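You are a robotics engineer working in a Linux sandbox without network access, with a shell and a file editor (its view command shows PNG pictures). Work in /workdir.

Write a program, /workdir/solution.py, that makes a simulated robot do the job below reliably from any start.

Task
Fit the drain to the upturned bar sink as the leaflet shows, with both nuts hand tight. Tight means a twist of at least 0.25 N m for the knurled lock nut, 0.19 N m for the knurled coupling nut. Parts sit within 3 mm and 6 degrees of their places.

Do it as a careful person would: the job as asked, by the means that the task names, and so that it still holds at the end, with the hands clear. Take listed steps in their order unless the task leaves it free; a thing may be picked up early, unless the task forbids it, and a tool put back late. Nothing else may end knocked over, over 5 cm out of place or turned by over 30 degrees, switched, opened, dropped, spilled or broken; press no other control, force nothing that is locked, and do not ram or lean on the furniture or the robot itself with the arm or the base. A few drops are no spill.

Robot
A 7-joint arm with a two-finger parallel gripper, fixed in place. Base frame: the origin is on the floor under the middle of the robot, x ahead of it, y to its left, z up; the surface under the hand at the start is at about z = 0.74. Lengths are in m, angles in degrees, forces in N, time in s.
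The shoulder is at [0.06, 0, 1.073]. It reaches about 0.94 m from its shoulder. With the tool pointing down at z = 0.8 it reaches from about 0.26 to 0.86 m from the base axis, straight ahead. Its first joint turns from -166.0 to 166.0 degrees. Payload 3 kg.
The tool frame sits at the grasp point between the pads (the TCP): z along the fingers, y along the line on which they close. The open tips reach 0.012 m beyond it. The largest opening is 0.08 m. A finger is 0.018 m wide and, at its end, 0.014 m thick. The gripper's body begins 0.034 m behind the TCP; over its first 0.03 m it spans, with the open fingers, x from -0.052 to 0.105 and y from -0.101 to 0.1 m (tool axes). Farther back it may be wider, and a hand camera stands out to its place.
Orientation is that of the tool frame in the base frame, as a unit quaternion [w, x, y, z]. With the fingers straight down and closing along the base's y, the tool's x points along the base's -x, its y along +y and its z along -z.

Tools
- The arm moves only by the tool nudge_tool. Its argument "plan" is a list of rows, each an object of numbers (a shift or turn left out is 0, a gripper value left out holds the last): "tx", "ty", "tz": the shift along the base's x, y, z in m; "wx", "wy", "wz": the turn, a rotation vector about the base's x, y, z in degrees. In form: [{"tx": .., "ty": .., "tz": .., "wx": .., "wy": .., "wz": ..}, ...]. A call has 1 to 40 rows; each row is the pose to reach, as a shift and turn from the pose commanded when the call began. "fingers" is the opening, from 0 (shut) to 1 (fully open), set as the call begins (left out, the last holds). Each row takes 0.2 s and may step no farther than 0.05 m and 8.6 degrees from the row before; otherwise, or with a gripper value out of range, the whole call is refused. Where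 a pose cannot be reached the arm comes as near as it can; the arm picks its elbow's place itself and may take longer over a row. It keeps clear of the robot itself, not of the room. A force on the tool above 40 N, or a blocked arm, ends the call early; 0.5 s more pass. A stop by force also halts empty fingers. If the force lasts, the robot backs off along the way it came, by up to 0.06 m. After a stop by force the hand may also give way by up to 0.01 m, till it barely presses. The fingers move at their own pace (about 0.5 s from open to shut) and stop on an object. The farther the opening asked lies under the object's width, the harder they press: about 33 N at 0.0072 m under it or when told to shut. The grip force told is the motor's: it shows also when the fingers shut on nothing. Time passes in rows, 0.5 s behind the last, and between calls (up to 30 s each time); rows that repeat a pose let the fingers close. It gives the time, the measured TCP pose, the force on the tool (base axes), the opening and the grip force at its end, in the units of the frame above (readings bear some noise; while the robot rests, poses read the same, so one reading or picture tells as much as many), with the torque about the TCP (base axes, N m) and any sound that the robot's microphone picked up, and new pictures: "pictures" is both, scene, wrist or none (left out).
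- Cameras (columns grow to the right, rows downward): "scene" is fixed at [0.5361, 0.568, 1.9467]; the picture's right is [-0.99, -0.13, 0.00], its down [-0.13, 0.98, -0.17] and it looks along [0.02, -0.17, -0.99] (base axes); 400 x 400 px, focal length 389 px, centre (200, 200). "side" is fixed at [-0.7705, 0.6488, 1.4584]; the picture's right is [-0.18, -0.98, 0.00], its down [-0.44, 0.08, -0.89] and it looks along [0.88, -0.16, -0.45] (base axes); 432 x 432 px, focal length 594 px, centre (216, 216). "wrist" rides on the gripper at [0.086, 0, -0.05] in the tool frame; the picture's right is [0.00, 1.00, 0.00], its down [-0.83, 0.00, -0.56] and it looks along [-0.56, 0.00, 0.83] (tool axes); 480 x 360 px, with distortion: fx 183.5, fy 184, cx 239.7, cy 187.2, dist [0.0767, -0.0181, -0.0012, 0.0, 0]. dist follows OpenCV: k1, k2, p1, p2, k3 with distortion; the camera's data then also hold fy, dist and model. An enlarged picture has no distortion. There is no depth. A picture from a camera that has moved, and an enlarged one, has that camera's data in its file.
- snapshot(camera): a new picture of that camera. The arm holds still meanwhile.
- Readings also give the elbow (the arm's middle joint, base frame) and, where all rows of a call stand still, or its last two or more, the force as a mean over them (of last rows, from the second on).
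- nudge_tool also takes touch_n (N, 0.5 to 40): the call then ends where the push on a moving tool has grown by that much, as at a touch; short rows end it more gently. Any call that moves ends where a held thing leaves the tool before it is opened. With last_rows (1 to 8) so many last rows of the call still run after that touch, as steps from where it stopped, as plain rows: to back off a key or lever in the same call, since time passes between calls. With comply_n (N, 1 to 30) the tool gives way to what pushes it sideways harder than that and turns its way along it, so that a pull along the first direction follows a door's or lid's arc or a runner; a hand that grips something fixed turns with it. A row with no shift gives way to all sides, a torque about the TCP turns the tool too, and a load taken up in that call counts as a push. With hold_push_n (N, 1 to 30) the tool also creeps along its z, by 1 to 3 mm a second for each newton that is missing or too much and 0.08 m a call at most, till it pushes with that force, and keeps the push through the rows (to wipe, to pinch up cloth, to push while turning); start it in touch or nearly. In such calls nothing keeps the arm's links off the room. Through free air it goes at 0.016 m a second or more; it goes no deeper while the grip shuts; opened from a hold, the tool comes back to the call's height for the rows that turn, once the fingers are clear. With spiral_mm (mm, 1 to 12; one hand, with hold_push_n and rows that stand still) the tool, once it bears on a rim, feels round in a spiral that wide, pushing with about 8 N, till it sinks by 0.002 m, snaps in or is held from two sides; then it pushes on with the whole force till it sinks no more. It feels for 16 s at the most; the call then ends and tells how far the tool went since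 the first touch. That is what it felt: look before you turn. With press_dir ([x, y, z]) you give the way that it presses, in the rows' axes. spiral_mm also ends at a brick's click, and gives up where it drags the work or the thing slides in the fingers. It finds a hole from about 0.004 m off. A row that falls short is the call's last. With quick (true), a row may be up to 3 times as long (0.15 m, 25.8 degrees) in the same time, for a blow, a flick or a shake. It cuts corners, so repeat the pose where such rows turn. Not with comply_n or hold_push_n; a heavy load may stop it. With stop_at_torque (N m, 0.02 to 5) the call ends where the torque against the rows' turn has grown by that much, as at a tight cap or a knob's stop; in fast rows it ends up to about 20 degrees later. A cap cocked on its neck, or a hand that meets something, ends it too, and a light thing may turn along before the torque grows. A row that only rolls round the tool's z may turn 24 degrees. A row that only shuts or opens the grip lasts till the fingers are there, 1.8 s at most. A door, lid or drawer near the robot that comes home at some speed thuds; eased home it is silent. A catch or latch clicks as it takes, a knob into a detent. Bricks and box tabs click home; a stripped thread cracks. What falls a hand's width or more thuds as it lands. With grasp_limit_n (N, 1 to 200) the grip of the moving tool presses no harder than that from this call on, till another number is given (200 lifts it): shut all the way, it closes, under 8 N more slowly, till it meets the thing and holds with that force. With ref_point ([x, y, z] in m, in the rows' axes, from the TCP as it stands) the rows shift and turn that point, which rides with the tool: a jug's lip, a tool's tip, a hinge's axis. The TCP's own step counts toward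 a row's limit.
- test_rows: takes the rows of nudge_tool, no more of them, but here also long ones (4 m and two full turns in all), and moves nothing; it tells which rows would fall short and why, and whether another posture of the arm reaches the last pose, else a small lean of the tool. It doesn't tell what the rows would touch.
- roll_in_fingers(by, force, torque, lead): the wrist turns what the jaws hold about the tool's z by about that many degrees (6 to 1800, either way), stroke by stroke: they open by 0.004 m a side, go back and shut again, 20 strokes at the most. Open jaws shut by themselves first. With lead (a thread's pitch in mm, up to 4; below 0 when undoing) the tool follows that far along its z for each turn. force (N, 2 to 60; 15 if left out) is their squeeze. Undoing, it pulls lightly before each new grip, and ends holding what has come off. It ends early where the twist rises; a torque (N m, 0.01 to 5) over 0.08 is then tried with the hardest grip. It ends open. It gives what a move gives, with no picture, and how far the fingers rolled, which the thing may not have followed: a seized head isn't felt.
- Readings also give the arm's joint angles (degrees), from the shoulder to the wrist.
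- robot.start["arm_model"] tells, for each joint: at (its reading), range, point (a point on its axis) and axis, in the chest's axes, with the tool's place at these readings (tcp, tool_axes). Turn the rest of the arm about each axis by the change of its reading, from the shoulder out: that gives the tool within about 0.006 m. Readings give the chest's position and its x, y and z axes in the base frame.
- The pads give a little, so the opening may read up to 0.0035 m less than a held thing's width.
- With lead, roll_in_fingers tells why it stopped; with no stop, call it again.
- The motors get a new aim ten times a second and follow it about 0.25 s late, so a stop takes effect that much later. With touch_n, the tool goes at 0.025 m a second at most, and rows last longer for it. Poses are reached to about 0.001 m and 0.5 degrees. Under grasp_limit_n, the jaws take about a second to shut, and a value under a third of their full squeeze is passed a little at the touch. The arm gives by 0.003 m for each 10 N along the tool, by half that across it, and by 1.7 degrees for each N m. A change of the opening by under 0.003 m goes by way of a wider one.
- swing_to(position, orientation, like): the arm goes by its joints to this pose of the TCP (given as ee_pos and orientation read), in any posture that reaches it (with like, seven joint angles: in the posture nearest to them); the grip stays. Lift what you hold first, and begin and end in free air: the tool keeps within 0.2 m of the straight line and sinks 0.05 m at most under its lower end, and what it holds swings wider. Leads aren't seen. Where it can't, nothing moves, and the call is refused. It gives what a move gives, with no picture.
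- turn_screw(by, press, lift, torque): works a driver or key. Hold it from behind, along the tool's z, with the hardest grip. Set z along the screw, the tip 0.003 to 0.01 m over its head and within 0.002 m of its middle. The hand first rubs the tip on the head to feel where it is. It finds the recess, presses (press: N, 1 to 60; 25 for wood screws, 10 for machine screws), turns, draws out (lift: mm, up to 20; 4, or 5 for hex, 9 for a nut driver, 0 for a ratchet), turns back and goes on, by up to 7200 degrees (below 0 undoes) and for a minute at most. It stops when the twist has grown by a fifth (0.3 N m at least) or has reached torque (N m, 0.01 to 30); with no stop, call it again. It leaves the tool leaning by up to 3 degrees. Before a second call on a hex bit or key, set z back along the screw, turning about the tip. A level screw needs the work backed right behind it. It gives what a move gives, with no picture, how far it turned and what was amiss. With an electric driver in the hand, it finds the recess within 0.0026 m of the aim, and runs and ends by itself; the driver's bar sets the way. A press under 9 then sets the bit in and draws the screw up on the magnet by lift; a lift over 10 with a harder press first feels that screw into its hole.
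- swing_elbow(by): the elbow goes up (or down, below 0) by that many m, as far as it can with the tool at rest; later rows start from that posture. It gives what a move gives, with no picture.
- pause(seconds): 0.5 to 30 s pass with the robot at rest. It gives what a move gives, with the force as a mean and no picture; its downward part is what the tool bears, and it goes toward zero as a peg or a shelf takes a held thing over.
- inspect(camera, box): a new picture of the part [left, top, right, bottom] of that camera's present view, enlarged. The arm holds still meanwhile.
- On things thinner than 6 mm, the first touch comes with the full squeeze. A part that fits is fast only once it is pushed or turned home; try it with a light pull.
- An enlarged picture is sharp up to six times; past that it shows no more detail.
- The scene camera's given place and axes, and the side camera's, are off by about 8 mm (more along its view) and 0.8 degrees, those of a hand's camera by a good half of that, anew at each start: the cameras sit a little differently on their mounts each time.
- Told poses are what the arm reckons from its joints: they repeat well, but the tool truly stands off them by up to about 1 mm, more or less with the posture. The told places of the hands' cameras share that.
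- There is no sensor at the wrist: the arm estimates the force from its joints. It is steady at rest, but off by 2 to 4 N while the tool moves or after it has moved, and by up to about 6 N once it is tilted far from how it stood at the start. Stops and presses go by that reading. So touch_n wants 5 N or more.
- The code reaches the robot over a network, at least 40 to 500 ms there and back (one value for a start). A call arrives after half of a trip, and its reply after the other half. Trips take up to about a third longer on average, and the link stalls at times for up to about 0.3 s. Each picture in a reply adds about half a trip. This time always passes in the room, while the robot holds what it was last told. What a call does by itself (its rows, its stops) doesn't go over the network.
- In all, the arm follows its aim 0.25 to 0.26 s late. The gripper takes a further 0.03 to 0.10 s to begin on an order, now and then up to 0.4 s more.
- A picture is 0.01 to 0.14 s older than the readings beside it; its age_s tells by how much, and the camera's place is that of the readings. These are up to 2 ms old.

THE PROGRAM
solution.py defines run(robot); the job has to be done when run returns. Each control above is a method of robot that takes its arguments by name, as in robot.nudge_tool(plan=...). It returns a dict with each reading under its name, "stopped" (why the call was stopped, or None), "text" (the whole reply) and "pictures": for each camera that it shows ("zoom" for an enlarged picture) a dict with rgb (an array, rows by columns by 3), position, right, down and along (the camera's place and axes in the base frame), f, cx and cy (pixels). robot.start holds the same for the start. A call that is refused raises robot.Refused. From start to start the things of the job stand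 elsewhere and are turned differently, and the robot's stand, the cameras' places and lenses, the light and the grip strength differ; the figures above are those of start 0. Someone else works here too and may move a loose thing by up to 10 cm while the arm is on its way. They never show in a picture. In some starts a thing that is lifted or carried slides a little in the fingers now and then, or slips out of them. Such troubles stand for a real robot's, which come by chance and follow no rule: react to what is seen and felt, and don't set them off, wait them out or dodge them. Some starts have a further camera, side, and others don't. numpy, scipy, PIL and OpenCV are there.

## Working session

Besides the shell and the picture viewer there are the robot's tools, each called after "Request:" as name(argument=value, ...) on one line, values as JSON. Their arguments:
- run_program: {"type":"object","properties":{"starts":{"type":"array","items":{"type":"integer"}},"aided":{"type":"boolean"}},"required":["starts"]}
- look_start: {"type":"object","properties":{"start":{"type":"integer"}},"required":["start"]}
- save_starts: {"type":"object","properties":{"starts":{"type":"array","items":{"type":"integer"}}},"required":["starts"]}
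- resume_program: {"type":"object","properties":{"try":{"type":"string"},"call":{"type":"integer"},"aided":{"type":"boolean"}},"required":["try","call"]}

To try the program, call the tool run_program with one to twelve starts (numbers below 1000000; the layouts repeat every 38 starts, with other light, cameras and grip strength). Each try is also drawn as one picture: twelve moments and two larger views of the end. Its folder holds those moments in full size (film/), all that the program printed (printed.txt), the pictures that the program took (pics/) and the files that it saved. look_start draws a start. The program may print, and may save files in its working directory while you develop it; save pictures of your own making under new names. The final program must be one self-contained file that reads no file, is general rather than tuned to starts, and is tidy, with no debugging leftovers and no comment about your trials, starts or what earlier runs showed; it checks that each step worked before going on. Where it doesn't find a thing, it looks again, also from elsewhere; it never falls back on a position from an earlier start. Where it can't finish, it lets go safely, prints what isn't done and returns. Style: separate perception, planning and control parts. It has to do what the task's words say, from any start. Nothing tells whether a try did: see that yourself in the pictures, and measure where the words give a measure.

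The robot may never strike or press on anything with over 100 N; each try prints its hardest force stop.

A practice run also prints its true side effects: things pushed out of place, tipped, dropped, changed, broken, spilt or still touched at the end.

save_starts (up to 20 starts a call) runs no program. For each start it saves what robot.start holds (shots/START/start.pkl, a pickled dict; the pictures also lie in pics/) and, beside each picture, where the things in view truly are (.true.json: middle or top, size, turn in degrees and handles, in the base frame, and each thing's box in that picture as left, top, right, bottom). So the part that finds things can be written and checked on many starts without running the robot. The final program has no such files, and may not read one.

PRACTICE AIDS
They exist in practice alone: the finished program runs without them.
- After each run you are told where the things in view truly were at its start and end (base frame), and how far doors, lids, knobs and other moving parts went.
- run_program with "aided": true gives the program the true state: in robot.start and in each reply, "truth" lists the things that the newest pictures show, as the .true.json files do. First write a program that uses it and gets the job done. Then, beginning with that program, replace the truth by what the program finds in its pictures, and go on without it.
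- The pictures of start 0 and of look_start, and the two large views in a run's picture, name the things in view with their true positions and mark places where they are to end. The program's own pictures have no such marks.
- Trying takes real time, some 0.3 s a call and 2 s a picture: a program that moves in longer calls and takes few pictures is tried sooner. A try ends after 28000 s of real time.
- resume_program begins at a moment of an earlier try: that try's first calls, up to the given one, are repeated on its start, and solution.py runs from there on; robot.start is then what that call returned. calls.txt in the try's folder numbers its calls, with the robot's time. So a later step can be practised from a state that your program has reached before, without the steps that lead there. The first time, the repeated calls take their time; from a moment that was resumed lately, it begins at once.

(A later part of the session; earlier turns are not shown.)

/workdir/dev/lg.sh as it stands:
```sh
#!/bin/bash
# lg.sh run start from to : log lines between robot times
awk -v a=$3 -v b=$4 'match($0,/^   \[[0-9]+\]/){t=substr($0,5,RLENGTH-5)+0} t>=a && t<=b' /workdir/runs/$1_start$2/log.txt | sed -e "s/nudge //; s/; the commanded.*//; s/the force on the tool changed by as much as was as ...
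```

Request:
run_program(starts=[135,136,137,138,139,140,141,142,143,144,145,146])

```text
start 135: the program ran to its end; ended at 1116 s after 492 calls; force stops 0; side effects: none; picture: runs/054_start135/film.png
truly, at the start (base frame, m): rubber gasket middle [0.131, 0.583, 0.759], turned -45.0 degrees; fibre friction ring middle [0.067, 0.675, 0.758], turned -45.0 degrees; pressure ring middle [0.066, 0.51, 0.753], turned -105.0 degrees; flanged washer middle [0.542, 0.371, 0.758], turned -18.0 degrees; chrome tailpiece middle [0.489, 0.126, 0.794], turned -155.0 degrees; knurled lock nut middle [0.15, 0.704, 0.755], turned 66.0 degrees; knurled coupling nut middle [0.431, 0.223, 0.757], turned -138.0 degrees
truly, at the end (base frame, m): rubber gasket middle [0.357, 0.455, 0.861], turned -71.0 degrees; fibre friction ring middle [0.357, 0.456, 0.863], turned -51.0 degrees; pressure ring middle [0.357, 0.456, 0.869], turned -142.0 degrees; flanged washer middle [0.357, 0.456, 0.908], turned -42.0 degrees; chrome tailpiece middle [0.357, 0.455, 0.954], turned -115.0 degrees; knurled lock nut middle [0.357, 0.455, 0.88], turned 1.0 degrees; knurled coupling nut middle [0.357, 0.455, 0.907], turned 133.0 degrees; bar sink middle [0.357, 0.455, 0.828], turned -46.0 degrees; drain job board middle [0.35, 0.449, 0.749], turned -45.0 degrees
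[144] The rubber gasket is in its place.
[207] The fibre friction ring is in its place.
[268] The pressure ring is in its place.
[325] The knurled lock nut is in its place.
[562] The knurled lock nut is tight: it took 0.68 N m.
[647] The flanged washer is in its place.
[703] The chrome tailpiece is in its place.
[766] The knurled coupling nut is in its place.
[1112] The knurled coupling nut is tight: it took 0.56 N m.

start 136: the program ran to its end; ended at 947 s after 486 calls; force stops 0; side effects: none; picture: runs/054_start136/film.png
truly, at the start (base frame, m): rubber gasket middle [0.272, 0.654, 0.759], turned -45.0 degrees; fibre friction ring middle [0.209, 0.746, 0.758], turned -45.0 degrees; pressure ring middle [0.35, 0.722, 0.753], turned -137.0 degrees; flanged washer middle [0.633, 0.245, 0.758], turned 102.0 degrees; chrome tailpiece middle [0.782, 0.216, 0.794], turned -72.0 degrees; knurled lock nut middle [0.205, 0.618, 0.755], turned 40.0 degrees; knurled coupling nut middle [0.593, 0.356, 0.757], turned 16.0 degrees; bar sink middle [0.499, 0.527, 0.828], turned -45.0 degrees
truly, at the end (base frame, m): rubber gasket middle [0.496, 0.526, 0.861], turned -71.0 degrees; fibre friction ring middle [0.497, 0.526, 0.863], turned -61.0 degrees; pressure ring middle [0.497, 0.525, 0.869], turned -174.0 degrees; flanged washer middle [0.497, 0.527, 0.908], turned 131.0 degrees; chrome tailpiece middle [0.497, 0.526, 0.954], turned -38.0 degrees; knurled lock nut middle [0.497, 0.526, 0.88], turned 29.0 degrees; knurled coupling nut middle [0.497, 0.526, 0.907], turned 136.0 degrees; bar sink middle [0.497, 0.526, 0.828], turned -46.0 degrees; drain job board middle [0.491, 0.52, 0.749], turned -45.0 degrees
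[129] The rubber gasket is in its place.
[184] The fibre friction ring is in its place.
[233] The pressure ring is in its place.
[282] The knurled lock nut is in its place.
[490] The knurled lock nut is tight: it took 0.51 N m.
[555] The flanged washer is in its place.
[598] The chrome tailpiece is in its place.
[653] The knurled coupling nut is in its place.
[945] The knurled coupling nut is tight: it took 0.59 N m.

start 137: the program ran to its end; ended at 1113 s after 483 calls; force stops 0; side effects: none; picture: runs/054_start137/film.png
truly, at the start (base frame, m): rubber gasket middle [0.202, 0.583, 0.759], turned -45.0 degrees; fibre friction ring middle [0.138, 0.675, 0.758], turned -45.0 degrees; pressure ring middle [0.139, 0.521, 0.753], turned 137.0 degrees; flanged washer middle [0.482, 0.212, 0.758], turned 148.0 degrees; chrome tailpiece middle [0.568, 0.124, 0.794], turned -22.0 degrees; knurled lock nut middle [0.387, 0.696, 0.755], turned 55.0 degrees; knurled coupling nut middle [0.622, 0.346, 0.757], turned -159.0 degrees; bar sink middle [0.428, 0.456, 0.828], turned -45.0 degrees; drain job board middle [0.421, 0.449, 0.749], turned -45.0 degrees
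truly, at the end (base frame, m): rubber gasket middle [0.428, 0.455, 0.861], turned -76.0 degrees; fibre friction ring middle [0.426, 0.455, 0.863], turned -66.0 degrees; pressure ring middle [0.427, 0.454, 0.869], turned 103.0 degrees; flanged washer middle [0.428, 0.455, 0.908], turned 158.0 degrees; chrome tailpiece middle [0.427, 0.455, 0.954], turned 15.0 degrees; knurled lock nut middle [0.427, 0.455, 0.88], turned 38.0 degrees; knurled coupling nut middle [0.427, 0.455, 0.907], turned -5.0 degrees; bar sink middle [0.427, 0.455, 0.828], turned -46.0 degrees; drain job board middle [0.421, 0.449, 0.749], turned -45.0 degrees
[147] The rubber gasket is in its place.
[209] The fibre friction ring is in its place.
[268] The pressure ring is in its place.
[320] The knurled lock nut is in its place.
[554] The knurled lock nut is tight: it took 0.66 N m.
[632] The flanged washer is in its place.
[688] The chrome tailpiece is in its place.
[748] The knurled coupling nut is in its place.
[1109] The knurled coupling nut is tight: it took 0.65 N m.

start 138: the program ran to its end; ended at 912 s after 479 calls; force stops 0; side effects: none; picture: runs/054_start138/film.png
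truly, at the start (base frame, m): rubber gasket middle [0.272, 0.583, 0.759], turned -45.0 degrees; fibre friction ring middle [0.209, 0.675, 0.758], turned -45.0 degrees; pressure ring middle [0.438, 0.684, 0.753], turned 161.0 degrees; flanged washer middle [0.549, 0.232, 0.758], turned -168.0 degrees; chrome tailpiece middle [0.777, 0.337, 0.794], turned -97.0 degrees; knurled lock nut middle [0.378, 0.78, 0.755], turned 63.0 degrees; knurled coupling nut middle [0.733, 0.402, 0.757], turned 4.0 degrees; bar sink middle [0.499, 0.456, 0.828], turned -45.0 degrees
truly, at the end (base frame, m): rubber gasket middle [0.494, 0.456, 0.861], turned -71.0 degrees; fibre friction ring middle [0.495, 0.456, 0.863], turned -84.0 degrees; pressure ring middle [0.494, 0.455, 0.869], turned 140.0 degrees; flanged washer middle [0.495, 0.456, 0.908], turned -164.0 degrees; chrome tailpiece middle [0.495, 0.456, 0.954], turned -72.0 degrees; knurled lock nut middle [0.494, 0.456, 0.88], turned 34.0 degrees; knurled coupling nut middle [0.494, 0.456, 0.907], turned -148.0 degrees; bar sink middle [0.494, 0.456, 0.828], turned -48.0 degrees; drain job board middle [0.491, 0.449, 0.749], turned -45.0 degrees
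[107] The rubber gasket is in its place.
[161] The fibre friction ring is in its place.
[207] The pressure ring is in its place.
[253] The knurled lock nut is in its place.
[455] The knurled lock nut is tight: it took 0.74 N m.
[506] The flanged washer is in its place.
[561] The chrome tailpiece is in its place.
[607] The knurled coupling nut is in its place.
[909] The knurled coupling nut is tight: it took 1.04 N m.

start 139: the program ran to its end; ended at 943 s after 496 calls; force stops 0; side effects: none; picture: runs/054_start139/film.png
truly, at the start (base frame, m): rubber gasket middle [0.202, 0.583, 0.759], turned -45.0 degrees; fibre friction ring middle [0.138, 0.675, 0.758], turned -45.0 degrees; pressure ring middle [0.319, 0.675, 0.753], turned -25.0 degrees; flanged washer middle [0.657, 0.162, 0.758], turned -118.0 degrees; chrome tailpiece middle [0.571, 0.202, 0.794], turned 174.0 degrees; knurled lock nut middle [0.122, 0.53, 0.755], turned -64.0 degrees; knurled coupling nut middle [0.665, 0.408, 0.757], turned 173.0 degrees
truly, at the end (base frame, m): rubber gasket middle [0.428, 0.457, 0.861], turned -69.0 degrees; fibre friction ring middle [0.427, 0.456, 0.863], turned -75.0 degrees; pressure ring middle [0.427, 0.457, 0.869], turned -52.0 degrees; flanged washer middle [0.427, 0.457, 0.908], turned -67.0 degrees; chrome tailpiece middle [0.427, 0.456, 0.954], turned -157.0 degrees; knurled lock nut middle [0.427, 0.456, 0.88], turned -115.0 degrees; knurled coupling nut middle [0.427, 0.456, 0.907], turned 24.0 degrees; bar sink middle [0.427, 0.456, 0.828], turned -46.0 degrees; drain job board middle [0.421, 0.449, 0.749], turned -45.0 degrees
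[143] The rubber gasket is in its place.
[198] The fibre friction ring is in its place.
[214] The pressure ring: it is not where it seemed to be.
[272] The pressure ring is in its place.
[320] The knurled lock nut is in its place.
[520] The knurled lock nut is tight: it took 0.60 N m.
[571] The flanged washer is in its place.
[613] The chrome tailpiece is in its place.
[661] The knurled coupling nut is in its place.
[941] The knurled coupling nut is tight: it took 0.64 N m.

start 140: the program ran to its end; ended at 1010 s after 518 calls; force stops 0; side effects: none; picture: runs/054_start140/film.png
truly, at the start (base frame, m): rubber gasket middle [0.166, 0.548, 0.759], turned -45.0 degrees; fibre friction ring middle [0.103, 0.64, 0.758], turned -45.0 degrees; pressure ring middle [0.334, 0.663, 0.753], turned 65.0 degrees; flanged washer middle [0.617, 0.105, 0.758], turned 38.0 degrees; chrome tailpiece middle [0.475, 0.222, 0.794], turned -163.0 degrees; knurled lock nut middle [0.05, 0.549, 0.755], turned 158.0 degrees; knurled coupling nut middle [0.659, 0.165, 0.757], turned 9.0 degrees
truly, at the end (base frame, m): rubber gasket middle [0.39, 0.42, 0.861], turned -73.0 degrees; fibre friction ring middle [0.39, 0.42, 0.863], turned -54.0 degrees; pressure ring middle [0.391, 0.42, 0.869], turned 43.0 degrees; flanged washer middle [0.391, 0.419, 0.908], turned 76.0 degrees; chrome tailpiece middle [0.39, 0.419, 0.954], turned -156.0 degrees; knurled lock nut middle [0.39, 0.42, 0.88], turned 98.0 degrees; knurled coupling nut middle [0.39, 0.42, 0.907], turned -137.0 degrees; bar sink middle [0.39, 0.42, 0.828], turned -48.0 degrees; drain job board middle [0.385, 0.414, 0.749], turned -45.0 degrees
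[189] The rubber gasket is in its place.
[245] The fibre friction ring is in its place.
[291] The pressure ring is in its place.
[336] The knurled lock nut is in its place.
[539] The knurled lock nut is tight: it took 0.93 N m.
[612] The flanged washer is in its place.
[654] The chrome tailpiece is in its place.
[706] The knurled coupling nut is in its place.
[1008] The knurled coupling nut is tight: it took 1.09 N m.

start 141: the program ran to its end; ended at 874 s after 473 calls; force stops 0; side effects: none; picture: runs/054_start141/film.png
truly, at the start (base frame, m): rubber gasket middle [0.166, 0.548, 0.759], turned -45.0 degrees; fibre friction ring middle [0.103, 0.64, 0.758], turned -45.0 degrees; pressure ring middle [0.25, 0.761, 0.753], turned -35.0 degrees; flanged washer middle [0.578, 0.081, 0.758], turned 6.0 degrees; chrome tailpiece middle [0.43, 0.17, 0.794], turned -78.0 degrees; knurled lock nut middle [0.257, 0.582, 0.755], turned 151.0 degrees; knurled coupling nut middle [0.531, 0.252, 0.757], turned -169.0 degrees; bar sink middle [0.392, 0.421, 0.828], turned -45.0 degrees; drain job board middle [0.385, 0.414, 0.749], turned -45.0 degrees
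truly, at the end (base frame, m): rubber gasket middle [0.385, 0.428, 0.861], turned -74.0 degrees; fibre friction ring middle [0.385, 0.428, 0.863], turned -49.0 degrees; pressure ring middle [0.386, 0.427, 0.869], turned -67.0 degrees; flanged washer middle [0.385, 0.428, 0.908], turned 49.0 degrees; chrome tailpiece middle [0.385, 0.427, 0.954], turned -51.0 degrees; knurled lock nut middle [0.385, 0.428, 0.88], turned -145.0 degrees; knurled coupling nut middle [0.385, 0.428, 0.907], turned 5.0 degrees; bar sink middle [0.385, 0.428, 0.828], turned -50.0 degrees; drain job board middle [0.385, 0.414, 0.749], turned -45.0 degrees
[104] The rubber gasket is in its place.
[157] The fibre friction ring is in its place.
[205] The pressure ring is in its place.
[250] The knurled lock nut is in its place.
[446] The knurled lock nut is tight: it took 0.65 N m.
[498] The flanged washer is in its place.
[537] The chrome tailpiece is in its place.
[585] The knurled coupling nut is in its place.
[872] The knurled coupling nut is tight: it took 0.80 N m.

start 142: the program ran to its end; ended at 907 s after 484 calls; force stops 0; side effects: none; picture: runs/054_start142/film.png
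truly, at the start (base frame, m): rubber gasket middle [0.272, 0.583, 0.759], turned -45.0 degrees; fibre friction ring middle [0.209, 0.675, 0.758], turned -45.0 degrees; pressure ring middle [0.426, 0.675, 0.753], turned -124.0 degrees; flanged washer middle [0.768, 0.359, 0.758], turned 123.0 degrees; chrome tailpiece middle [0.786, 0.252, 0.794], turned 141.0 degrees; knurled lock nut middle [0.197, 0.556, 0.755], turned 128.0 degrees; knurled coupling nut middle [0.571, 0.159, 0.757], turned 51.0 degrees; bar sink middle [0.499, 0.456, 0.828], turned -45.0 degrees; drain job board middle [0.491, 0.449, 0.749], turned -45.0 degrees
truly, at the end (base frame, m): rubber gasket middle [0.498, 0.455, 0.861], turned -72.0 degrees; fibre friction ring middle [0.498, 0.455, 0.863], turned -65.0 degrees; pressure ring middle [0.497, 0.454, 0.869], turned -144.0 degrees; chrome tailpiece middle [0.498, 0.456, 0.954], turned 168.0 degrees; knurled lock nut middle [0.498, 0.455, 0.88], turned 111.0 degrees; knurled coupling nut middle [0.498, 0.455, 0.907], turned -100.0 degrees; bar sink middle [0.498, 0.455, 0.828], turned -46.0 degrees; drain job board middle [0.491, 0.449, 0.749], turned -45.0 degrees
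[106] The rubber gasket is in its place.
[158] The fibre friction ring is in its place.
[203] The pressure ring is in its place.
[250] The knurled lock nut is in its place.
[462] The knurled lock nut is tight: it took 0.72 N m.
[519] The flanged washer is in its place.
[561] The chrome tailpiece is in its place.
[611] The knurled coupling nut is in its place.
[905] The knurled coupling nut is tight: it took 0.70 N m.

start 143: the program ran to its end; ended at 1865 s after 885 calls; force stops 0; side effects: dr tail on the floor; picture: runs/054_start143/film.png
truly, at the start (base frame, m): rubber gasket middle [0.237, 0.619, 0.759], turned -45.0 degrees; fibre friction ring middle [0.173, 0.711, 0.758], turned -45.0 degrees; pressure ring middle [0.112, 0.648, 0.753], turned -134.0 degrees; flanged washer middle [0.642, 0.273, 0.758], turned 32.0 degrees; chrome tailpiece middle [0.496, 0.25, 0.794], turned -2.0 degrees; knurled lock nut middle [0.34, 0.82, 0.755], turned 97.0 degrees; knurled coupling nut middle [0.626, 0.181, 0.757], turned 108.0 degrees; bar sink middle [0.463, 0.491, 0.828], turned -45.0 degrees
truly, at the end (base frame, m): rubber gasket middle [0.464, 0.491, 0.861], turned -69.0 degrees; fibre friction ring middle [0.463, 0.491, 0.863], turned -76.0 degrees; pressure ring middle [0.463, 0.49, 0.869], turned -170.0 degrees; flanged washer middle [0.463, 0.491, 0.908], turned 57.0 degrees; chrome tailpiece middle [0.338, 0.1, 0.017], turned 114.0 degrees; knurled lock nut middle [0.463, 0.491, 0.88], turned -74.0 degrees; knurled coupling nut middle [0.627, 0.181, 0.757], turned 108.0 degrees; bar sink middle [0.463, 0.491, 0.828], turned -46.0 degrees; drain job board middle [0.456, 0.484, 0.749], turned -45.0 degrees; drain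 leaflet middle [0.859, 0.564, 0.873], turned -41.0 degrees
[116] The rubber gasket is in its place.
[176] The fibre friction ring is in its place.
[209] The pressure ring: it slipped out of the fingers.
[280] The pressure ring is in its place.
[339] The knurled lock nut is in its place.
[559] The knurled lock nut is tight: it took 0.53 N m.
[620] The flanged washer is in its place.
[650] The chrome tailpiece: it slipped out of the fingers.
[749] The chrome tailpiece: it is not to be seen.
[813] The chrome tailpiece: it is not to be seen.
[899] The chrome tailpiece: it is not to be seen.
[986] The chrome tailpiece: it is not to be seen.
[1074] The chrome tailpiece: it is not to be seen.
[1160] The chrome tailpiece: it is not to be seen.
[1242] The chrome tailpiece: it is not to be seen.
[1300] The chrome tailpiece: it is not to be seen.
[1378] The chrome tailpiece: it is not to be seen.
[1460] The chrome tailpiece: it is not to be seen.
[1542] The chrome tailpiece: it is not to be seen.
[1609] The chrome tailpiece: it is not to be seen.
[1695] The chrome tailpiece: it is not to be seen.
[1776] The chrome tailpiece: it is not to be seen.
[1856] The chrome tailpiece: it is not to be seen.
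[1864] Stopped: the chrome tailpiece could not be fitted.
[1864] Not done: fit the chrome tailpiece, fit the knurled coupling nut, tighten the knurled coupling nut

start 144: the program ran to its end; ended at 1054 s after 480 calls; force stops 0; side effects: none; picture: runs/054_start144/film.png
truly, at the start (base frame, m): rubber gasket middle [0.131, 0.583, 0.759], turned -45.0 degrees; fibre friction ring middle [0.067, 0.675, 0.758], turned -45.0 degrees; pressure ring middle [0.246, 0.687, 0.753], turned 52.0 degrees; flanged washer middle [0.586, 0.11, 0.758], turned -153.0 degrees; chrome tailpiece middle [0.55, 0.204, 0.794], turned -100.0 degrees; knurled lock nut middle [0.128, 0.757, 0.755], turned 106.0 degrees; knurled coupling nut middle [0.593, 0.39, 0.757], turned -140.0 degrees; bar sink middle [0.357, 0.456, 0.828], turned -45.0 degrees; drain job board middle [0.35, 0.449, 0.749], turned -45.0 degrees
truly, at the end (base frame, m): rubber gasket middle [0.353, 0.457, 0.861], turned -72.0 degrees; fibre friction ring middle [0.355, 0.457, 0.863], turned -53.0 degrees; pressure ring middle [0.355, 0.457, 0.869], turned 26.0 degrees; flanged washer middle [0.354, 0.457, 0.908], turned -125.0 degrees; chrome tailpiece middle [0.355, 0.457, 0.954], turned -66.0 degrees; knurled lock nut middle [0.354, 0.457, 0.88], turned 56.0 degrees; knurled coupling nut middle [0.354, 0.457, 0.907], turned 90.0 degrees; bar sink middle [0.354, 0.457, 0.828], turned -48.0 degrees; drain job board middle [0.35, 0.449, 0.749], turned -45.0 degrees
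[146] The rubber gasket is in its place.
[206] The fibre friction ring is in its place.
[263] The pressure ring is in its place.
[317] The knurled lock nut is in its place.
[551] The knurled lock nut is tight: it took 0.94 N m.
[616] The flanged washer is in its place.
[667] The chrome tailpiece is in its place.
[721] The knurled coupling nut is in its place.
[1050] The knurled coupling nut is tight: it took 0.64 N m.

start 145: the program ran to its end; ended at 910 s after 480 calls; force stops 0; side effects: none; picture: runs/054_start145/film.png
truly, at the start (base frame, m): rubber gasket middle [0.131, 0.583, 0.759], turned -45.0 degrees; fibre friction ring middle [0.067, 0.675, 0.758], turned -45.0 degrees; pressure ring middle [0.105, 0.487, 0.753], turned 48.0 degrees; flanged washer middle [0.652, 0.286, 0.758], turned 57.0 degrees; chrome tailpiece middle [0.404, 0.231, 0.794], turned 134.0 degrees; knurled lock nut middle [0.19, 0.814, 0.755], turned -57.0 degrees; knurled coupling nut middle [0.578, 0.228, 0.757], turned -98.0 degrees
truly, at the end (base frame, m): rubber gasket middle [0.355, 0.454, 0.861], turned -70.0 degrees; fibre friction ring middle [0.356, 0.454, 0.863], turned -52.0 degrees; pressure ring middle [0.355, 0.455, 0.869], turned 0.0 degrees; flanged washer middle [0.355, 0.454, 0.908], turned 89.0 degrees; chrome tailpiece middle [0.356, 0.454, 0.954], turned 157.0 degrees; knurled lock nut middle [0.355, 0.454, 0.88], turned -98.0 degrees; knurled coupling nut middle [0.355, 0.454, 0.907], turned 115.0 degrees; bar sink middle [0.355, 0.454, 0.828], turned -46.0 degrees; drain job board middle [0.35, 0.449, 0.749], turned -45.0 degrees
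[108] The rubber gasket is in its place.
[158] The fibre friction ring is in its place.
[208] The pressure ring is in its place.
[254] The knurled lock nut is in its place.
[472] The knurled lock nut is tight: it took 0.95 N m.
[523] The flanged washer is in its place.
[566] The chrome tailpiece is in its place.
[616] The knurled coupling nut is in its place.
[908] The knurled coupling nut is tight: it took 0.80 N m.

start 146: the program ran to its end; ended at 956 s after 482 calls; force stops 0; side effects: none; picture: runs/054_start146/film.png
truly, at the start (base frame, m): rubber gasket middle [0.202, 0.583, 0.759], turned -45.0 degrees; fibre friction ring middle [0.138, 0.675, 0.758], turned -45.0 degrees; pressure ring middle [0.365, 0.748, 0.753], turned 71.0 degrees; flanged washer middle [0.622, 0.13, 0.758], turned 172.0 degrees; chrome tailpiece middle [0.745, 0.194, 0.794], turned -76.0 degrees; knurled lock nut middle [0.057, 0.634, 0.755], turned -159.0 degrees; knurled coupling nut middle [0.494, 0.16, 0.757], turned 2.0 degrees; bar sink middle [0.428, 0.456, 0.828], turned -45.0 degrees; drain job board middle [0.421, 0.449, 0.749], turned -45.0 degrees
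truly, at the end (base frame, m): rubber gasket middle [0.428, 0.456, 0.861], turned -80.0 degrees; fibre friction ring middle [0.428, 0.456, 0.863], turned -66.0 degrees; pressure ring middle [0.427, 0.456, 0.869], turned 64.0 degrees; flanged washer middle [0.427, 0.456, 0.908], turned -150.0 degrees; chrome tailpiece middle [0.427, 0.456, 0.954], turned -42.0 degrees; knurled lock nut middle [0.427, 0.456, 0.88], turned 159.0 degrees; knurled coupling nut middle [0.427, 0.456, 0.907], turned -144.0 degrees; bar sink middle [0.427, 0.456, 0.828], turned -46.0 degrees; drain job board middle [0.421, 0.449, 0.749], turned -45.0 degrees
[112] The rubber gasket is in its place.
[164] The fibre friction ring is in its place.
[211] The pressure ring is in its place.
[261] The knurled lock nut is in its place.
[486] The knurled lock nut is tight: it took 0.63 N m.
[552] The flanged washer is in its place.
[600] The chrome tailpiece is in its place.
[652] The knurled coupling nut is in its place.
[953] The knurled coupling nut is tight: it took 0.73 N m.
```

```bash
cd /workdir && bash dev/lg.sh 054 143 620 700 220 | grep -v "spot " | cut -c1-230 | head -50; grep -h "left the tool" runs/0{37,38,49,50,51,52,53,54}_start*/log.txt | cut -c1-120 | head -60
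```

```text
   [620] n3 {fingers: 1.0} p[463.2 490.9 951.5] F[ 0.3  0.5 -1.6] Mz-0.02 g80.0/0.0
  #74 check_sink 0.4s scale 3.0: bar sink fit 0.46 col 1.00 p[463.7 491.7 906.6] tilt 0.0
  #75 check_sink 1.1s scale 3.0: bar sink fit 0.45 col 1.00 p[463.2 491.1 907. ] tilt 0.0
  #76 look_at_seat 0.3s scale 6.8: flanged washer fit 0.87 col 1.00 p[463.5 491.2 908.3] tilt 0.1
>>> The flanged washer is in its place.
   [624] n14  p[490.3 228.9 938. ] F[ 0.6 -0.2 -0.2] Mz0.03 g80.0/0.0
  #77 confirm 0.3s scale 3.6: chrome tailpiece fit 0.68 col 1.00 p[495.9 249.6 794.3] tilt 0.4
  #78 confirm 1.0s scale 3.9: wooden holder fit 0.48 col 1.00 p[588.1 276.8 745.3] tilt 0.3
  #79 confirm 0.9s scale 4.4: knurled coupling nut fit 0.80 col 1.00 p[627.1 180.4 756.5] tilt 1.2
  #80 confirm 0.3s scale 3.9: wooden holder fit 0.50 col 1.00 p[588.2 276.9 745.1] tilt 0.3
  scan 12.6s SCAN n holder 0.50; ailpiece 0.68; ling nut 0.80
  grasp 1.2s polar [502.3  29.8 817.3  30.    0.    0. ] open 46 body 12
   [632] n5  p[495.6 250.  872.8] F[ 0.7  0.  -0.1] Mz0.14 g80.0/0.1
  #81 confirm 0.2s scale 3.2: chrome tailpiece fit 0.71 col 1.00 p[496.1 249.7 794.2] tilt 0.3
  grasp 1.2s polar [502.6  29.8 817.2  30.    0.    0. ] open 46 body 12
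   [635] n3  p[495.6 249.9 872.8] F[ 1.2 -0.8  0. ] Mz0.12 g80.0/0.1
   [637] n3 {fingers: 0.573} p[495.6 249.9 872.8] F[ 1.1 -0.6  0.7] Mz0.13 g46.0/0.1
   [641] n13 {touch_n: 6} p[496.  249.8 816.5] F[ 1.4 -0.2  0.8] Mz0.05 g46.0/0.1
   [643] n8 {fingers: 0.0, N: 25.0} p[495.9 249.8 816.9] F[ 2.2 -0.1  0.4] Mz0.03 g31.8/22.4
   [646] n12 {touch_n: 15} p[495.7 249.9 872.7] F[-0.1 -0.4 -3.5] Mz-0.01 g31.5/22.2
  placing 0.1s polar [30.   0.2  0.5]
   [650] n17  p[ 490.5  385.8 1006.9] F[-0.8  3.3 -1.8] Mz0.07 g0.0/17.4 j3 -8 heard: thud, thud | stopped in row 12: the held thing left the tool
>>> The chrome tailpiece: it slipped out of the fingers.
   [651] n3 {fingers: 0.075} p[ 492.5  382.3 1007.8] F[0.9 0.2 0.1] Mz0.03 g6.0/0.1
   [654] n7 {touch_n: 20} p[ 492.3  382.5 1048. ] F[ 0.3 -0.5 -1.4] Mz0.03 g6.0/0.2
   [656] n9  p[ 485.1  381.  1018.5] F[ 0.8 -1.1  1.1] Mz0.06 g6.0/0.0
   [658] n3 {fingers: 1.0} p[ 485.1  380.9 1018.5] F[ 0.5 -0.7  1.6] Mz0.04 g80.0/0.1
   [663] n17  p[ 496.2  379.5 1018.9] F[ 1.3 -0.6 -0.5] Mz0.01 g80.0/0.0
  #[82, 83] STUDY 11.7s at [490.6 385.6 858.6] scale 1.6 chrome tailpiece fit 0.14 col 1.00 p[489.  418.8 906.4] tilt 164.8
   [679] n20  p[ 588.3  229.  1048.6] F[ 0.3  0.9 -0.2] Mz0.05 g80.0/0.0
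  #84 NOV 
   [683] n15  p[ 417.4  486.5 1104.3] F[ 1.3 -1.1 -0.3] Mz0.02 g80.0/0.1
  #85 NOV 46 [434.  476.2 858.6]
   [688] n15  p[ 213.2  613.9 1048.9] F[ 1.7 -0.7  0.9] Mz0.1 g80.0/0.1
  #86 NOV 
   [693] n14  p[ 429.2  470.  1018.9] F[ 1.1 -0.5  0.1] Mz-0.01 g80.0/0.0
   [697] n17  p[ 440.1  471.1 1018.6] F[0.3 0.9 0.6] Mz0.03 g80.0/0.0
  #[87, 88] STUDY 12.1s at [434.  476.2 858.6] scale 1.6 chrome tailpiece fit 0.15 col 1.00 p[427.5 475.2 893.6] tilt 66.3
   [154] nudge n22  p[348.  611.1 942.1] F[ 5.  -3.8 -0.8] Mz-0.08 g38.3/0.1 j3 6 heard: thud | stopped in row 15: the h
   [314] nudge n26  p[ 85.8 805.8 932.9] F[1.9 2.  2.2] Mz-0.16 g3.4/0.2 j3 8 stopped in row 7: the held thing left the 
   [791] nudge n8 {'touch_n': 15} p[671.2 361.2 799.3] F[1.8 1.3 1.2] Mz-0.23 g4.0/0.0 j3 -8 stopped in row 8: the held 
   [275] nudge n7 {'touch_n': 15} p[148.8 666.3 794.4] F[-1.2  2.2  0.8] Mz0.12 g10.8/0.0 j3 -5 stopped in row 7: the he
   [252] nudge n30  p[337.  715.8 951. ] F[ 0.8  1.2 -0.2] Mz-0.02 g9.6/0.1 j3 -1 heard: thud | stopped in row 17: the h
   [326] nudge n7 {'touch_n': 15} p[289.3 774.2 798.4] F[-1.6  0.9 -0.2] Mz-0.07 g3.8/0.0 j3 9 stopped in row 7: the hel
   [638] nudge n24  p[656.1 365.5 953.3] F[-1.3  1.4  0.2] Mz-0.04 g0.0/0.2 j3 -6 heard: thud | stopped in row 12: the h
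   [247] nudge n18  p[264.7 519.8 947.4] F[ 1.5 -0.1 -1.2] Mz-0.09 g25.2/0.0 j3 -4 stopped in row 8: the held thing left
   [294] nudge n18  p[293.9 497.  948. ] F[ 1.  -0.7 -0.6] Mz-0.07 g9.4/0.1 j3 -1 stopped in row 10: the held thing left
   [556] nudge n22  p[623.6 307.5 951.4] F[ 0.5  1.7 -1.5] Mz-0.29 g0.0/24.2 j3 8 heard: thud | stopped in row 13: the h
   [581] nudge n18  p[ 286.5  455.6 1004.7] F[ 2.5 -2.   0.7] Mz-0.06 g7.2/26.7 j3 17 stopped in row 17: the held thing 
   [724] nudge n12 {'touch_n': 15} p[169.6 675.6 873.6] F[0.2 0.3 0.6] Mz0.05 g0.0/21.1 j3 12 stopped in row 12: the hel
   [777] nudge n17  p[168.3 675.1 874.6] F[ 0.6 -0.1  1.8] Mz0.04 g0.0/21.3 j3 2 stopped in row 1: the held thing left t
   [504] nudge n19  p[465.4 355.1 952.6] F[-0.4  0.7 -0.6] Mz-0.07 g0.5/0.1 j3 6 heard: thud | stopped in row 14: the he
   [630] nudge n21  p[ 511.8  333.  1009.7] F[-0.3 -1.  -0.2] Mz-0.08 g0.0/0.1 j3 5 heard: thud | stopped in row 15: the
   [792] nudge n22  p[ 428.4  457.  1001.3] F[ 0.1 -0.6 -1.6] Mz0.05 g2.2/0.2 j3 9 stopped in row 22: the held thing lef
   [124] nudge n22  p[270.5 664.1 941.8] F[ 1.2 -0.6 -1. ] Mz-0.27 g39.4/0.2 j3 4 heard: thud | stopped in row 11: the h
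   [233] nudge n6 {'touch_n': 15} p[112.5 648.7 790.1] F[-2.4  1.1 -1.1] Mz-0.11 g12.2/0.1 j3 13 stopped in row 6: the h
   [188] nudge n21  p[158.9 574.3 944.1] F[ 1.4  0.  -1. ] Mz-0.03 g10.2/0.0 j3 2 heard: thud | stopped in row 9: the he
   [239] nudge n7 {'touch_n': 15} p[347.  684.2 793. ] F[-0.6 -0.1 -1.3] Mz0.03 g0.0/15.9 j3 12 stopped in row 7: the he
   [275] nudge n21  p[316.2 770.9 798.6] F[ 0.9 -1.5  1.8] Mz0.08 g15.3/0.0 j3 11 stopped in row 1: the held thing left 
   [607] nudge n18  p[531.7 420.4 952.9] F[-1.2  2.3 -0.2] Mz0.12 g0.0/15.3 j3 7 heard: thud | stopped in row 13: the he
   [334] nudge n26  p[299.7 711.8 947.4] F[ 0.8 -0.2 -0.3] Mz-0.06 g0.0/16.5 j3 2 heard: thud | stopped in row 16: the h
   [517] nudge n24  p[589.5 245.7 951.2] F[ 0.  -0.1 -0.2] Mz-0.14 g0.0/1.5 j3 -16 heard: thud | stopped in row 11: the 
   [603] nudge n24  p[515.6 339.6 952.4] F[-1.7  3.8 -0.4] Mz-0.09 g0.0/0.0 j3 -5 heard: thud | stopped in row 15: the h
   [768] nudge n21  p[438.6 341.9 989.7] F[-1.  -1.   0.8] Mz-0.07 g0.0/15.8 j3 21 heard: thud | stopped in row 14: the 
   [189] nudge n21  p[224.2 537.3 943.2] F[ 0.8 -0.2  0.7] Mz0.02 g26.0/0.0 j3 -3 stopped in row 8: the held thing left 
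   [236] nudge n6 {'touch_n': 15} p[215.1 548.3 791.5] F[ 0.6  0.8 -0.9] Mz-0.04 g24.0/0.0 j3 -3 stopped in row 6: the h
   [300] nudge n22 {'touch_n': 6} p[357.1 385.7 887. ] F[-1.6 -1.1 -1.5] Mz0.36 g45.2/21.6 j3 -0 stopped in row 21: the 
   [338] nudge n25  p[140.  736.5 937.5] F[-0.8 -0.1  4. ] Mz0.06 g20.8/0.1 j3 17 stopped in row 7: the held thing left 
   [627] nudge n21  p[562.4 302.4 953. ] F[-0.1  0.6  1.5] Mz-0.2 g15.4/0.1 j3 -12 stopped in row 11: the held thing lef
   [641] nudge n17  p[ 494.7  372.1 1007.2] F[ 0.3  1.4 -1. ] Mz0.06 g0.0/20.2 j3 -4 heard: thud | stopped in row 11: th
   [242] nudge n24  p[313.  556.6 948.2] F[0.7 0.4 0.9] Mz-0.06 g19.8/0.3 j3 22 heard: thud | stopped in row 18: the hel
   [650] nudge n19  p[ 539.6  229.5 1010.1] F[-2.5  4.8  0.4] Mz-0.02 g0.0/0.1 j3 -14 stopped in row 8: the held thing l
   [230] nudge n7 {'touch_n': 15} p[256.6 827.7 801.8] F[ 0.2 -0.6  1.3] Mz0.23 g20.5/0.2 j3 29 stopped in row 7: the he
   [679] nudge n22  p[605.9 211.1 938.6] F[-0.1  0.4  1.2] Mz-0.1 g10.8/0.0 j3 9 heard: thud | stopped in row 10: the he
   [197] nudge n25  p[354.4 645.4 932.3] F[ 0.5 -0.9 -0.1] Mz-0.06 g0.0/15.2 j3 -19 stopped in row 7: the held thing lef
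   [333] nudge n7 {'touch_n': 15} p[317.1 772.1 798.3] F[ 0.5 -0.5 -1.2] Mz0.06 g0.0/17.2 j3 -1 stopped in row 7: the he
   [606] nudge n20  p[ 521.1  124.7 1008.4] F[0.3 1.2 2.6] Mz0.12 g0.0/29.0 j3 -13 heard: thud | stopped in row 10: the 
   [270] nudge n23  p[223.7 592.  948.7] F[-0.8 -1.   1.2] Mz0.09 g19.6/0.0 j3 18 heard: thud | stopped in row 12: the h
   [91] nudge n19  p[135.2 536.8 945.2] F[ 0.9  0.5 -0.6] Mz-0.07 g0.0/8.1 j3 18 heard: thud | stopped in row 12: the he
   [517] nudge n6 {'touch_n': 15} p[452.  218.6 800.9] F[-0.9 -0.5 -2.6] Mz-0.09 g0.0/12.1 j3 3 stopped in row 6: the he
   [719] nudge n22  p[559.  324.2 964.6] F[ 0.3  1.1 -1.8] Mz-0.18 g17.0/0.1 j3 20 heard: thud | stopped in row 13: the 
   [209] nudge n23  p[115.7 648.1 936.4] F[ 1.4 -0.4  0.6] Mz-0.01 g0.0/17.1 j3 3 stopped in row 8: the held thing left 
   [650] nudge n17  p[ 490.5  385.8 1006.9] F[-0.8  3.3 -1.8] Mz0.07 g0.0/17.4 j3 -8 heard: thud, thud | stopped in row 
```

View /workdir/runs/054_start143/film.png

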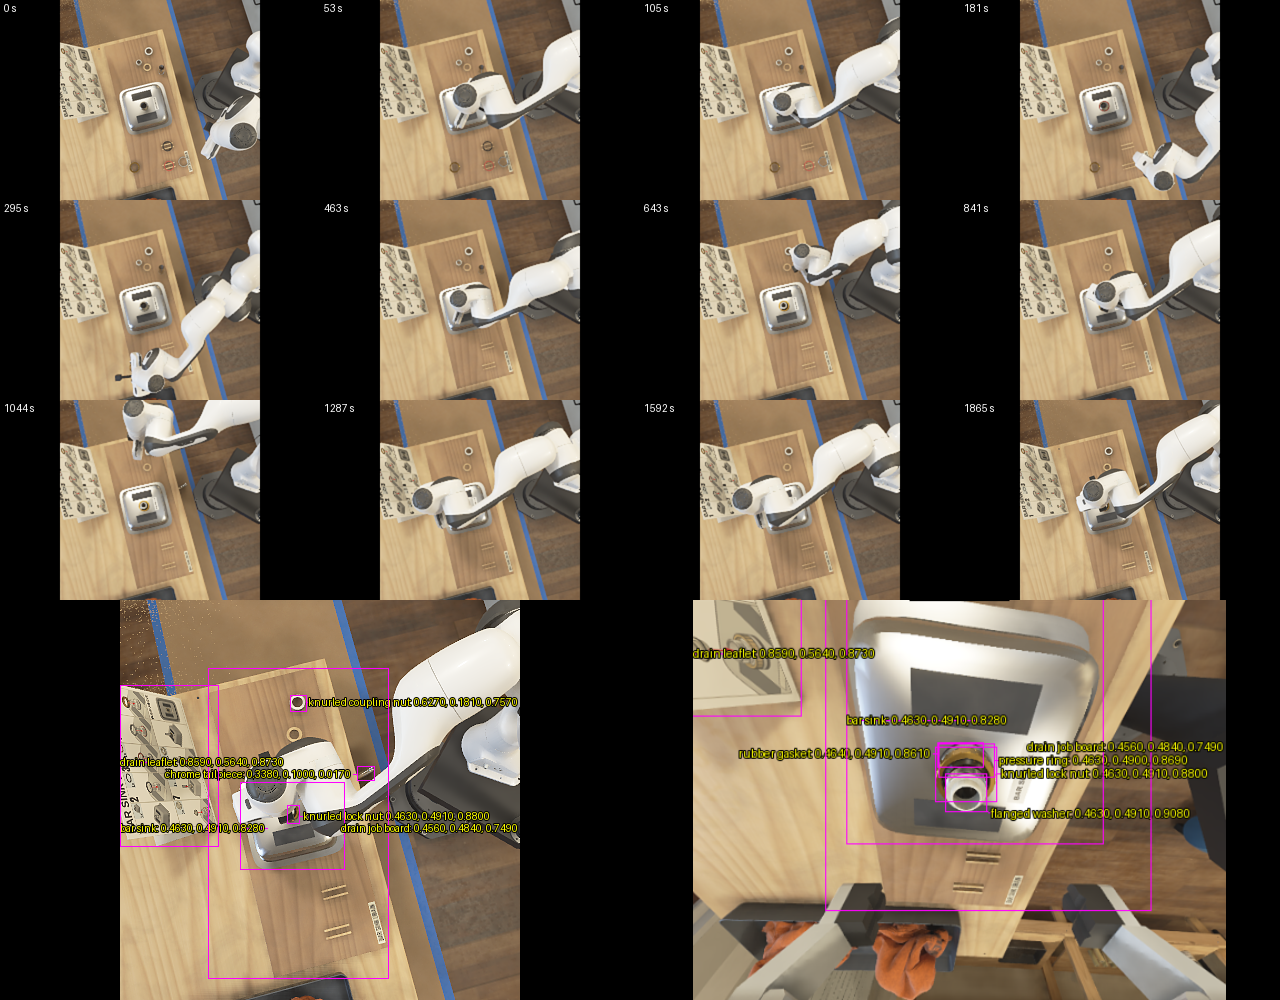

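```bash
cd /workdir && for s in 135 136 137 138 139 140 141 142 143 144 145 146; do f=runs/054_start$s/log.txt; n=$(grep -n -m1 "gasket is in its" $f | cut -d: -f1); echo "$s: $(head -$n $f | grep -m1 -B2 grasp_limit_n | grep touch_n | sed 's/.*\] nudge/ /' | cut -c1-110) | scans $(head -$n $f | grep -c SCAN) holds $(head -$n $f | grep -c '  check_hold') seats $(head -$n $f | grep -c look_at_seat) $(head -$n $f | grep -m1 grasp_limit_n | cut -c1-10) $(head -$n $f | grep '  check_hold'| head -1 | cut -c18-)"; done; bash dev/lg.sh 054 140 90 190 200 | grep -v "spot " | cut -c1-200
```

```text
135:   n20 {'touch_n': 6} p[106.  572.7 769.2] F[-0.3 -0.7  2.2] Mz0.09 g11.6/0.4 j3 8  | scans 2 holds 2 seats 1    [111] n s held [ -2.2 -25.6   5.6] [-16.4   5.5 -54.6]
136:   n20 {'touch_n': 6} p[297.9 660.1 768.9] F[-1.9 -2.4  3.1] Mz-0.05 g11.8/0.0 j3 18  | scans 2 holds 1 seats 3    [93] nu  held [-0.3 26.4 10.9] [ -0.4  -0.1 -57.3]
137:   n20 {'touch_n': 6} p[177.1 576.8 769.2] F[ 0.4 -0.6  2.1] Mz0.1 g11.4/0.2 j3 8  | scans 2 holds 1 seats 3    [106] n  held [ -1.1 -26.3  10.4] [ -0.3  -0.  -57.3]
138:   n20 {'touch_n': 6} p[245.7 579.6 769.3] F[ 1.8 -0.2  2.2] Mz-0.01 g10.8/0.1 j3 19  | scans 2 holds 1 seats 1    [88] nu  held [ -0.7 -25.7  10.4] [ -0.3   0.1 -57.3]
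139:   n20 {'touch_n': 6} p[176.8 576.3 770.3] F[ 0.5 -0.7  4.9] Mz-0.08 g11.5/0.1 j3 16  | scans 2 holds 1 seats 1    [125] n  held [ -1.1 -25.6  10.8] [  0.3  -0.1 -57.3]
140:   n20 {'touch_n': 6} p[141.8 539.7 769.8] F[ 0.1 -2.5  0.8] Mz0.02 g11.4/0.1 j3 16 stopped in row 20: the forc | scans 2 holds 1 seats 3    [152] n  held [ -1.2 -26.4  10.6] [ -1.4   0.7 -57.3]
141:   n20 {'touch_n': 6} p[140.9 540.1 769.4] F[0.9 0.4 1.2] Mz0.06 g11.3/0.0 j3 2  | scans 2 holds 2 seats 1    [84] nu  held [ -1.4 -25.7   9.4] [ -4.4   1.9 -57.1]
142:   n20 {'touch_n': 6} p[300.  588.2 769.5] F[-0.2  1.3  2.8] Mz-0.06 g10.8/0.0 j3 2  | scans 2 holds 1 seats 1    [88] nu  held [-1.7 25.6  8.7] [  0.1  -2.  -57.3]
143:   n20 {'touch_n': 6} p[212.1 612.8 769.3] F[ 1.  -0.8  3.5] Mz0.16 g11.0/0.0 j3 1  | scans 2 holds 1 seats 1    [98] nu  held [ -0.1 -26.1  10.6] [ -0.4  -0.1 -57.3]
144:   n20 {'touch_n': 6} p[106.  572.7 769.4] F[-2.3  0.2  2. ] Mz0.2 g11.0/0.0 j3 7  | scans 2 holds 2 seats 3    [103] n  held [ -1.7 -26.1   8. ] [ -6.9   1.9 -56.9]
145:   n20 {'touch_n': 6} p[106.9 573.  769.2] F[-0.9 -0.7  1.1] Mz0.16 g11.2/0.0 j3 16  | scans 2 holds 1 seats 1    [91] nu  held [ -1.6 -25.8   8.9] [ -2.7   1.1 -57.2]
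146:   n20 {'touch_n': 6} p[226.1 591.3 769.4] F[-0.2  0.5  3.2] Mz-0.12 g11.1/0.0 j3 -4  | scans 2 holds 1 seats 1    [93] nu  held [ 0.5 26.3 10.3] [  0.   -0.  -57.3]
   [93] n22  p[382.8 419.7 966.1] F[ 1.9 -2.9  1.1] Mz0.03 g80.0/0.1
   [95] n4  p[383.9 417.7 964.3] F[ 0.7 -2.2  0.7] Mz0.02 g80.0/0.0
   [98] n15  p[383.8 417.8 964.4] F[ 0.8 -2.1  0.6] Mz-0.02 g80.0/0.1
  measure_sink 209.0s mount [-5.8  0.7 11.2] [-0.3 -0.  -0.2] sink [393.3 420.3 907.1]
   [104] n15  p[ 519.5  163.8 1049.3] F[ 0.6 -1.5  0.1] Mz0.01 g80.0/0.0
   [108] n14  p[ 365.5  383.8 1104.2] F[ 0.8 -2.7  0.1] Mz-0.08 g80.0/0.1
   [112] n14  p[ 148.   539.2 1048.8] F[-0.3 -3.4  1.5] Mz0.04 g80.0/0.0
   [113] swing n0 {by: 0.2} p[ 148.1  539.2 1048.9] F[-0.3 -3.4  1.5] Mz0.05 g80.0/0.1 j3 23 out of reach, approached as far as the arm can: row 1
   [114] n3  p[ 167.   561.7 1048.9] F[ 0.5 -3.9  0. ] Mz0.14 g80.0/0.1
   [115] swing n0 {by: 0.2} p[ 166.9  561.6 1048.9] F[ 0.6 -3.9 -0.1] Mz0.17 g80.0/0.1 j3 22 out of reach, approached as far as the arm can: row 1
  #13 confirm 1.0s scale 3.6: rubber gasket fit 0.78 col 1.00 p[166.6 547.9 757.1] tilt 1.1
  #14 confirm 2.3s scale 2.7: pressure ring fit 0.64 col 1.00 p[336.3 665.3 749.5] tilt 0.7
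  #15 confirm 1.0s scale 3.8: knurled lock nut fit 0.57 col 1.00 p[ 49.8 548.6 753.3] tilt 1.8
  #16 confirm 1.9s scale 3.1: fibre friction ring fit 0.73 col 1.00 p[102.1 639.7 757.2] tilt 0.6
  scan 22.6s SCAN lock nut 0.57; ure ring 0.64; ion ring 0.73; r gasket 0.78
   [125] n8  p[163.  526.5 939.3] F[-0.3 -3.2  0.7] Mz0.03 g80.0/0.0
  #17 confirm 1.8s scale 4.1: knurled lock nut fit 0.64 col 1.00 p[ 49.8 548.8 754.3] tilt 0.9
  #18 confirm 1.8s scale 3.4: pressure ring fit 0.69 col 1.00 p[336.1 665.3 751.2] tilt 0.3
  #19 confirm 1.4s scale 3.9: fibre friction ring fit 0.72 col 1.00 p[102.2 639.6 757.7] tilt 0.8
  #20 confirm 1.4s scale 4.4: rubber gasket fit 0.84 col 1.00 p[166.7 547.9 757.9] tilt 0.2
  scan 27.8s SCAN lock nut 0.64; ure ring 0.69; ion ring 0.72; r gasket 0.84
  grasp 5.3s polar [545.4  81.4 767.2  27.6   0.   -0. ] open 11 body 40
   [135] n8  p[141.5 539.4 869.4] F[ 0.8 -2.5  0.9] Mz0.11 g80.0/0.1
   [140] n20 {touch_n: 10} p[142.1 539.2 793.8] F[ 0.3 -2.6  0.7] Mz0.11 g80.0/0.1
  #21 confirm 1.3s scale 4.4: rubber gasket fit 0.80 col 1.00 p[166.9 548.2 758.7] tilt 0.7
  grasp 3.7s polar [545.8  81.4 768.   27.6   0.   -0. ] open 11 body 41
   [143] n3 {touch_n: 10} p[142.1 539.4 795. ] F[ 0.2 -2.7  1.3] Mz0.05 g80.0/0.1
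   [145] n3 {fingers: 0.14} p[142.1 539.5 795.1] F[ 0.  -2.4  1.6] Mz0.03 g11.4/0.0
   [149] n20 {touch_n: 6} p[141.8 539.7 769.8] F[ 0.1 -2.5  0.8] Mz0.02 g11.4/0.1 j3 16 stopped in row 20: TOUCH
   [152] n8 {fingers: 0.0, N: 15.0} p[141.9 539.8 769.9] F[ 0.  -2.3  1. ] Mz-0.02 g5.7/15.8
   [153] n5 {touch_n: 15} p[142.  540.2 794.5] F[-0.1 -2.3  1.9] Mz-0.04 g5.9/15.2
  placing 1.9s polar [31.6  0.1 -0.5]
   [158] n18  p[367.4 423.2 930.9] F[ 0.7 -2.5  1. ] Mz0.11 g5.9/15.5
  #22 check_hold 1.5s scale 5.7: rubber gasket fit 0.68 col 1.00 p[393.7 421.4 920.2] tilt 0.9
  check_hold 2.3s held [ -1.2 -26.4  10.6] [ -1.4   0.7 -57.3]
  #23 check_sink 0.3s scale 2.9: bar sink fit 0.67 col 1.00 p[393.9 420.8 906.8] tilt 0.0
  #24 check_sink 0.5s scale 2.9: bar sink fit 0.67 col 1.00 p[393.9 420.8 906.8] tilt 0.0
   [161] n3  p[367.9 422.2 925.1] F[ 0.3 -2.2  0.5] Mz0.18 g5.9/15.4
   [162] n3  p[367.6 422.7 925.5] F[ 0.4 -2.1  0.7] Mz0.28 g5.9/14.9
   [163] n3  p[367.4 422.6 925.9] F[ 0.8 -2.7  0. ] Mz0.2 g5.9/15.5
   [165] n4 {touch_n: 6} p[367.6 422.9 919.9] F[ 1.1 -2.2  1.1] Mz0.24 g5.9/15.3
  lower 3.9s True foot 0.6
   [166] n3 {fingers: 0.224} p[367.7 421.9 920. ] F[ 0.6 -2.4  1.5] Mz0.24 g17.8/0.1
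   [167] n3  p[367.6 421.9 934.3] F[ 0.4 -2.5  0.6] Mz0.12 g17.8/0.1
   [169] n3  p[394.3 420.2 940.9] F[-0.1 -2.4  0.4] Mz-0.03 g17.8/0.1
   [170] n3 {fingers: 1.0} p[394.3 420.2 941.1] F[-0.1 -2.4  0.3] Mz-0.03 g79.6/0.2
  #25 check_sink 0.5s scale 3.0: bar sink fit 0.66 col 1.00 p[393.4 420.4 907. ] tilt 0.0
  #26 check_sink 0.9s scale 3.0: bar sink fit 0.66 col 1.00 p[393.4 420.4 907. ] tilt 0.0
  #27 look_at_seat 0.6s scale 5.6: rubber gasket fit 0.51 col 1.00 p[393.4 422.9 865.1] tilt 1.9
  #28 look_at_seat 1.3s scale 3.4: rubber gasket fit 0.70 col 1.00 p[393.2 420.4 873.6] tilt 12.5
   [175] n16  p[392.9 405.1 926.5] F[ 0.  -1.7  0.1] Mz0.09 g79.6/0.1
   [177] n3 {fingers: 0.875} p[392.9 405.1 926.5] F[ 0.2 -1.9  0.2] Mz0.09 g70.9/0.2
   [178] n3  p[392.9 405.  926.4] F[-0.9 -2.3  0.9] Mz0.11 g70.9/0.1
   [180] n3  p[392.7 406.3 927.1] F[-0.3 -2.6  0.4] Mz0.13 g70.9/0.1
   [181] n3  p[392.7 406.2 927.3] F[ 0.1 -2.7  0.6] Mz0.12 g70.9/0.1
   [186] n24 {touch_n: 10} p[392.9 409.1 876.9] F[ 0.5 -1.9  0.6] Mz0.01 g70.9/0.0
   [188] n5  p[393.4 419.8 941.9] F[ 1.2 -2.2  1.1] Mz0.01 g70.9/0.1
   [189] n3 {fingers: 1.0} p[393.4 419.9 941.9] F[ 1.4 -2.2  1.2] Mz0.01 g80.0/0.1
  #29 check_sink 0.2s scale 3.0: bar sink fit 0.68 col 1.00 p[393.3 420.  907.4] tilt 0.0
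  #30 check_sink 0.7s scale 3.0: bar sink fit 0.68 col 1.00 p[393.3 420.  907.4] tilt 0.0
  #31 look_at_seat 0.4s scale 5.5: rubber gasket fit 0.70 col 1.00 p[393.9 420.8 860.8] tilt 0.7
>>> The rubber gasket is in its place.
```

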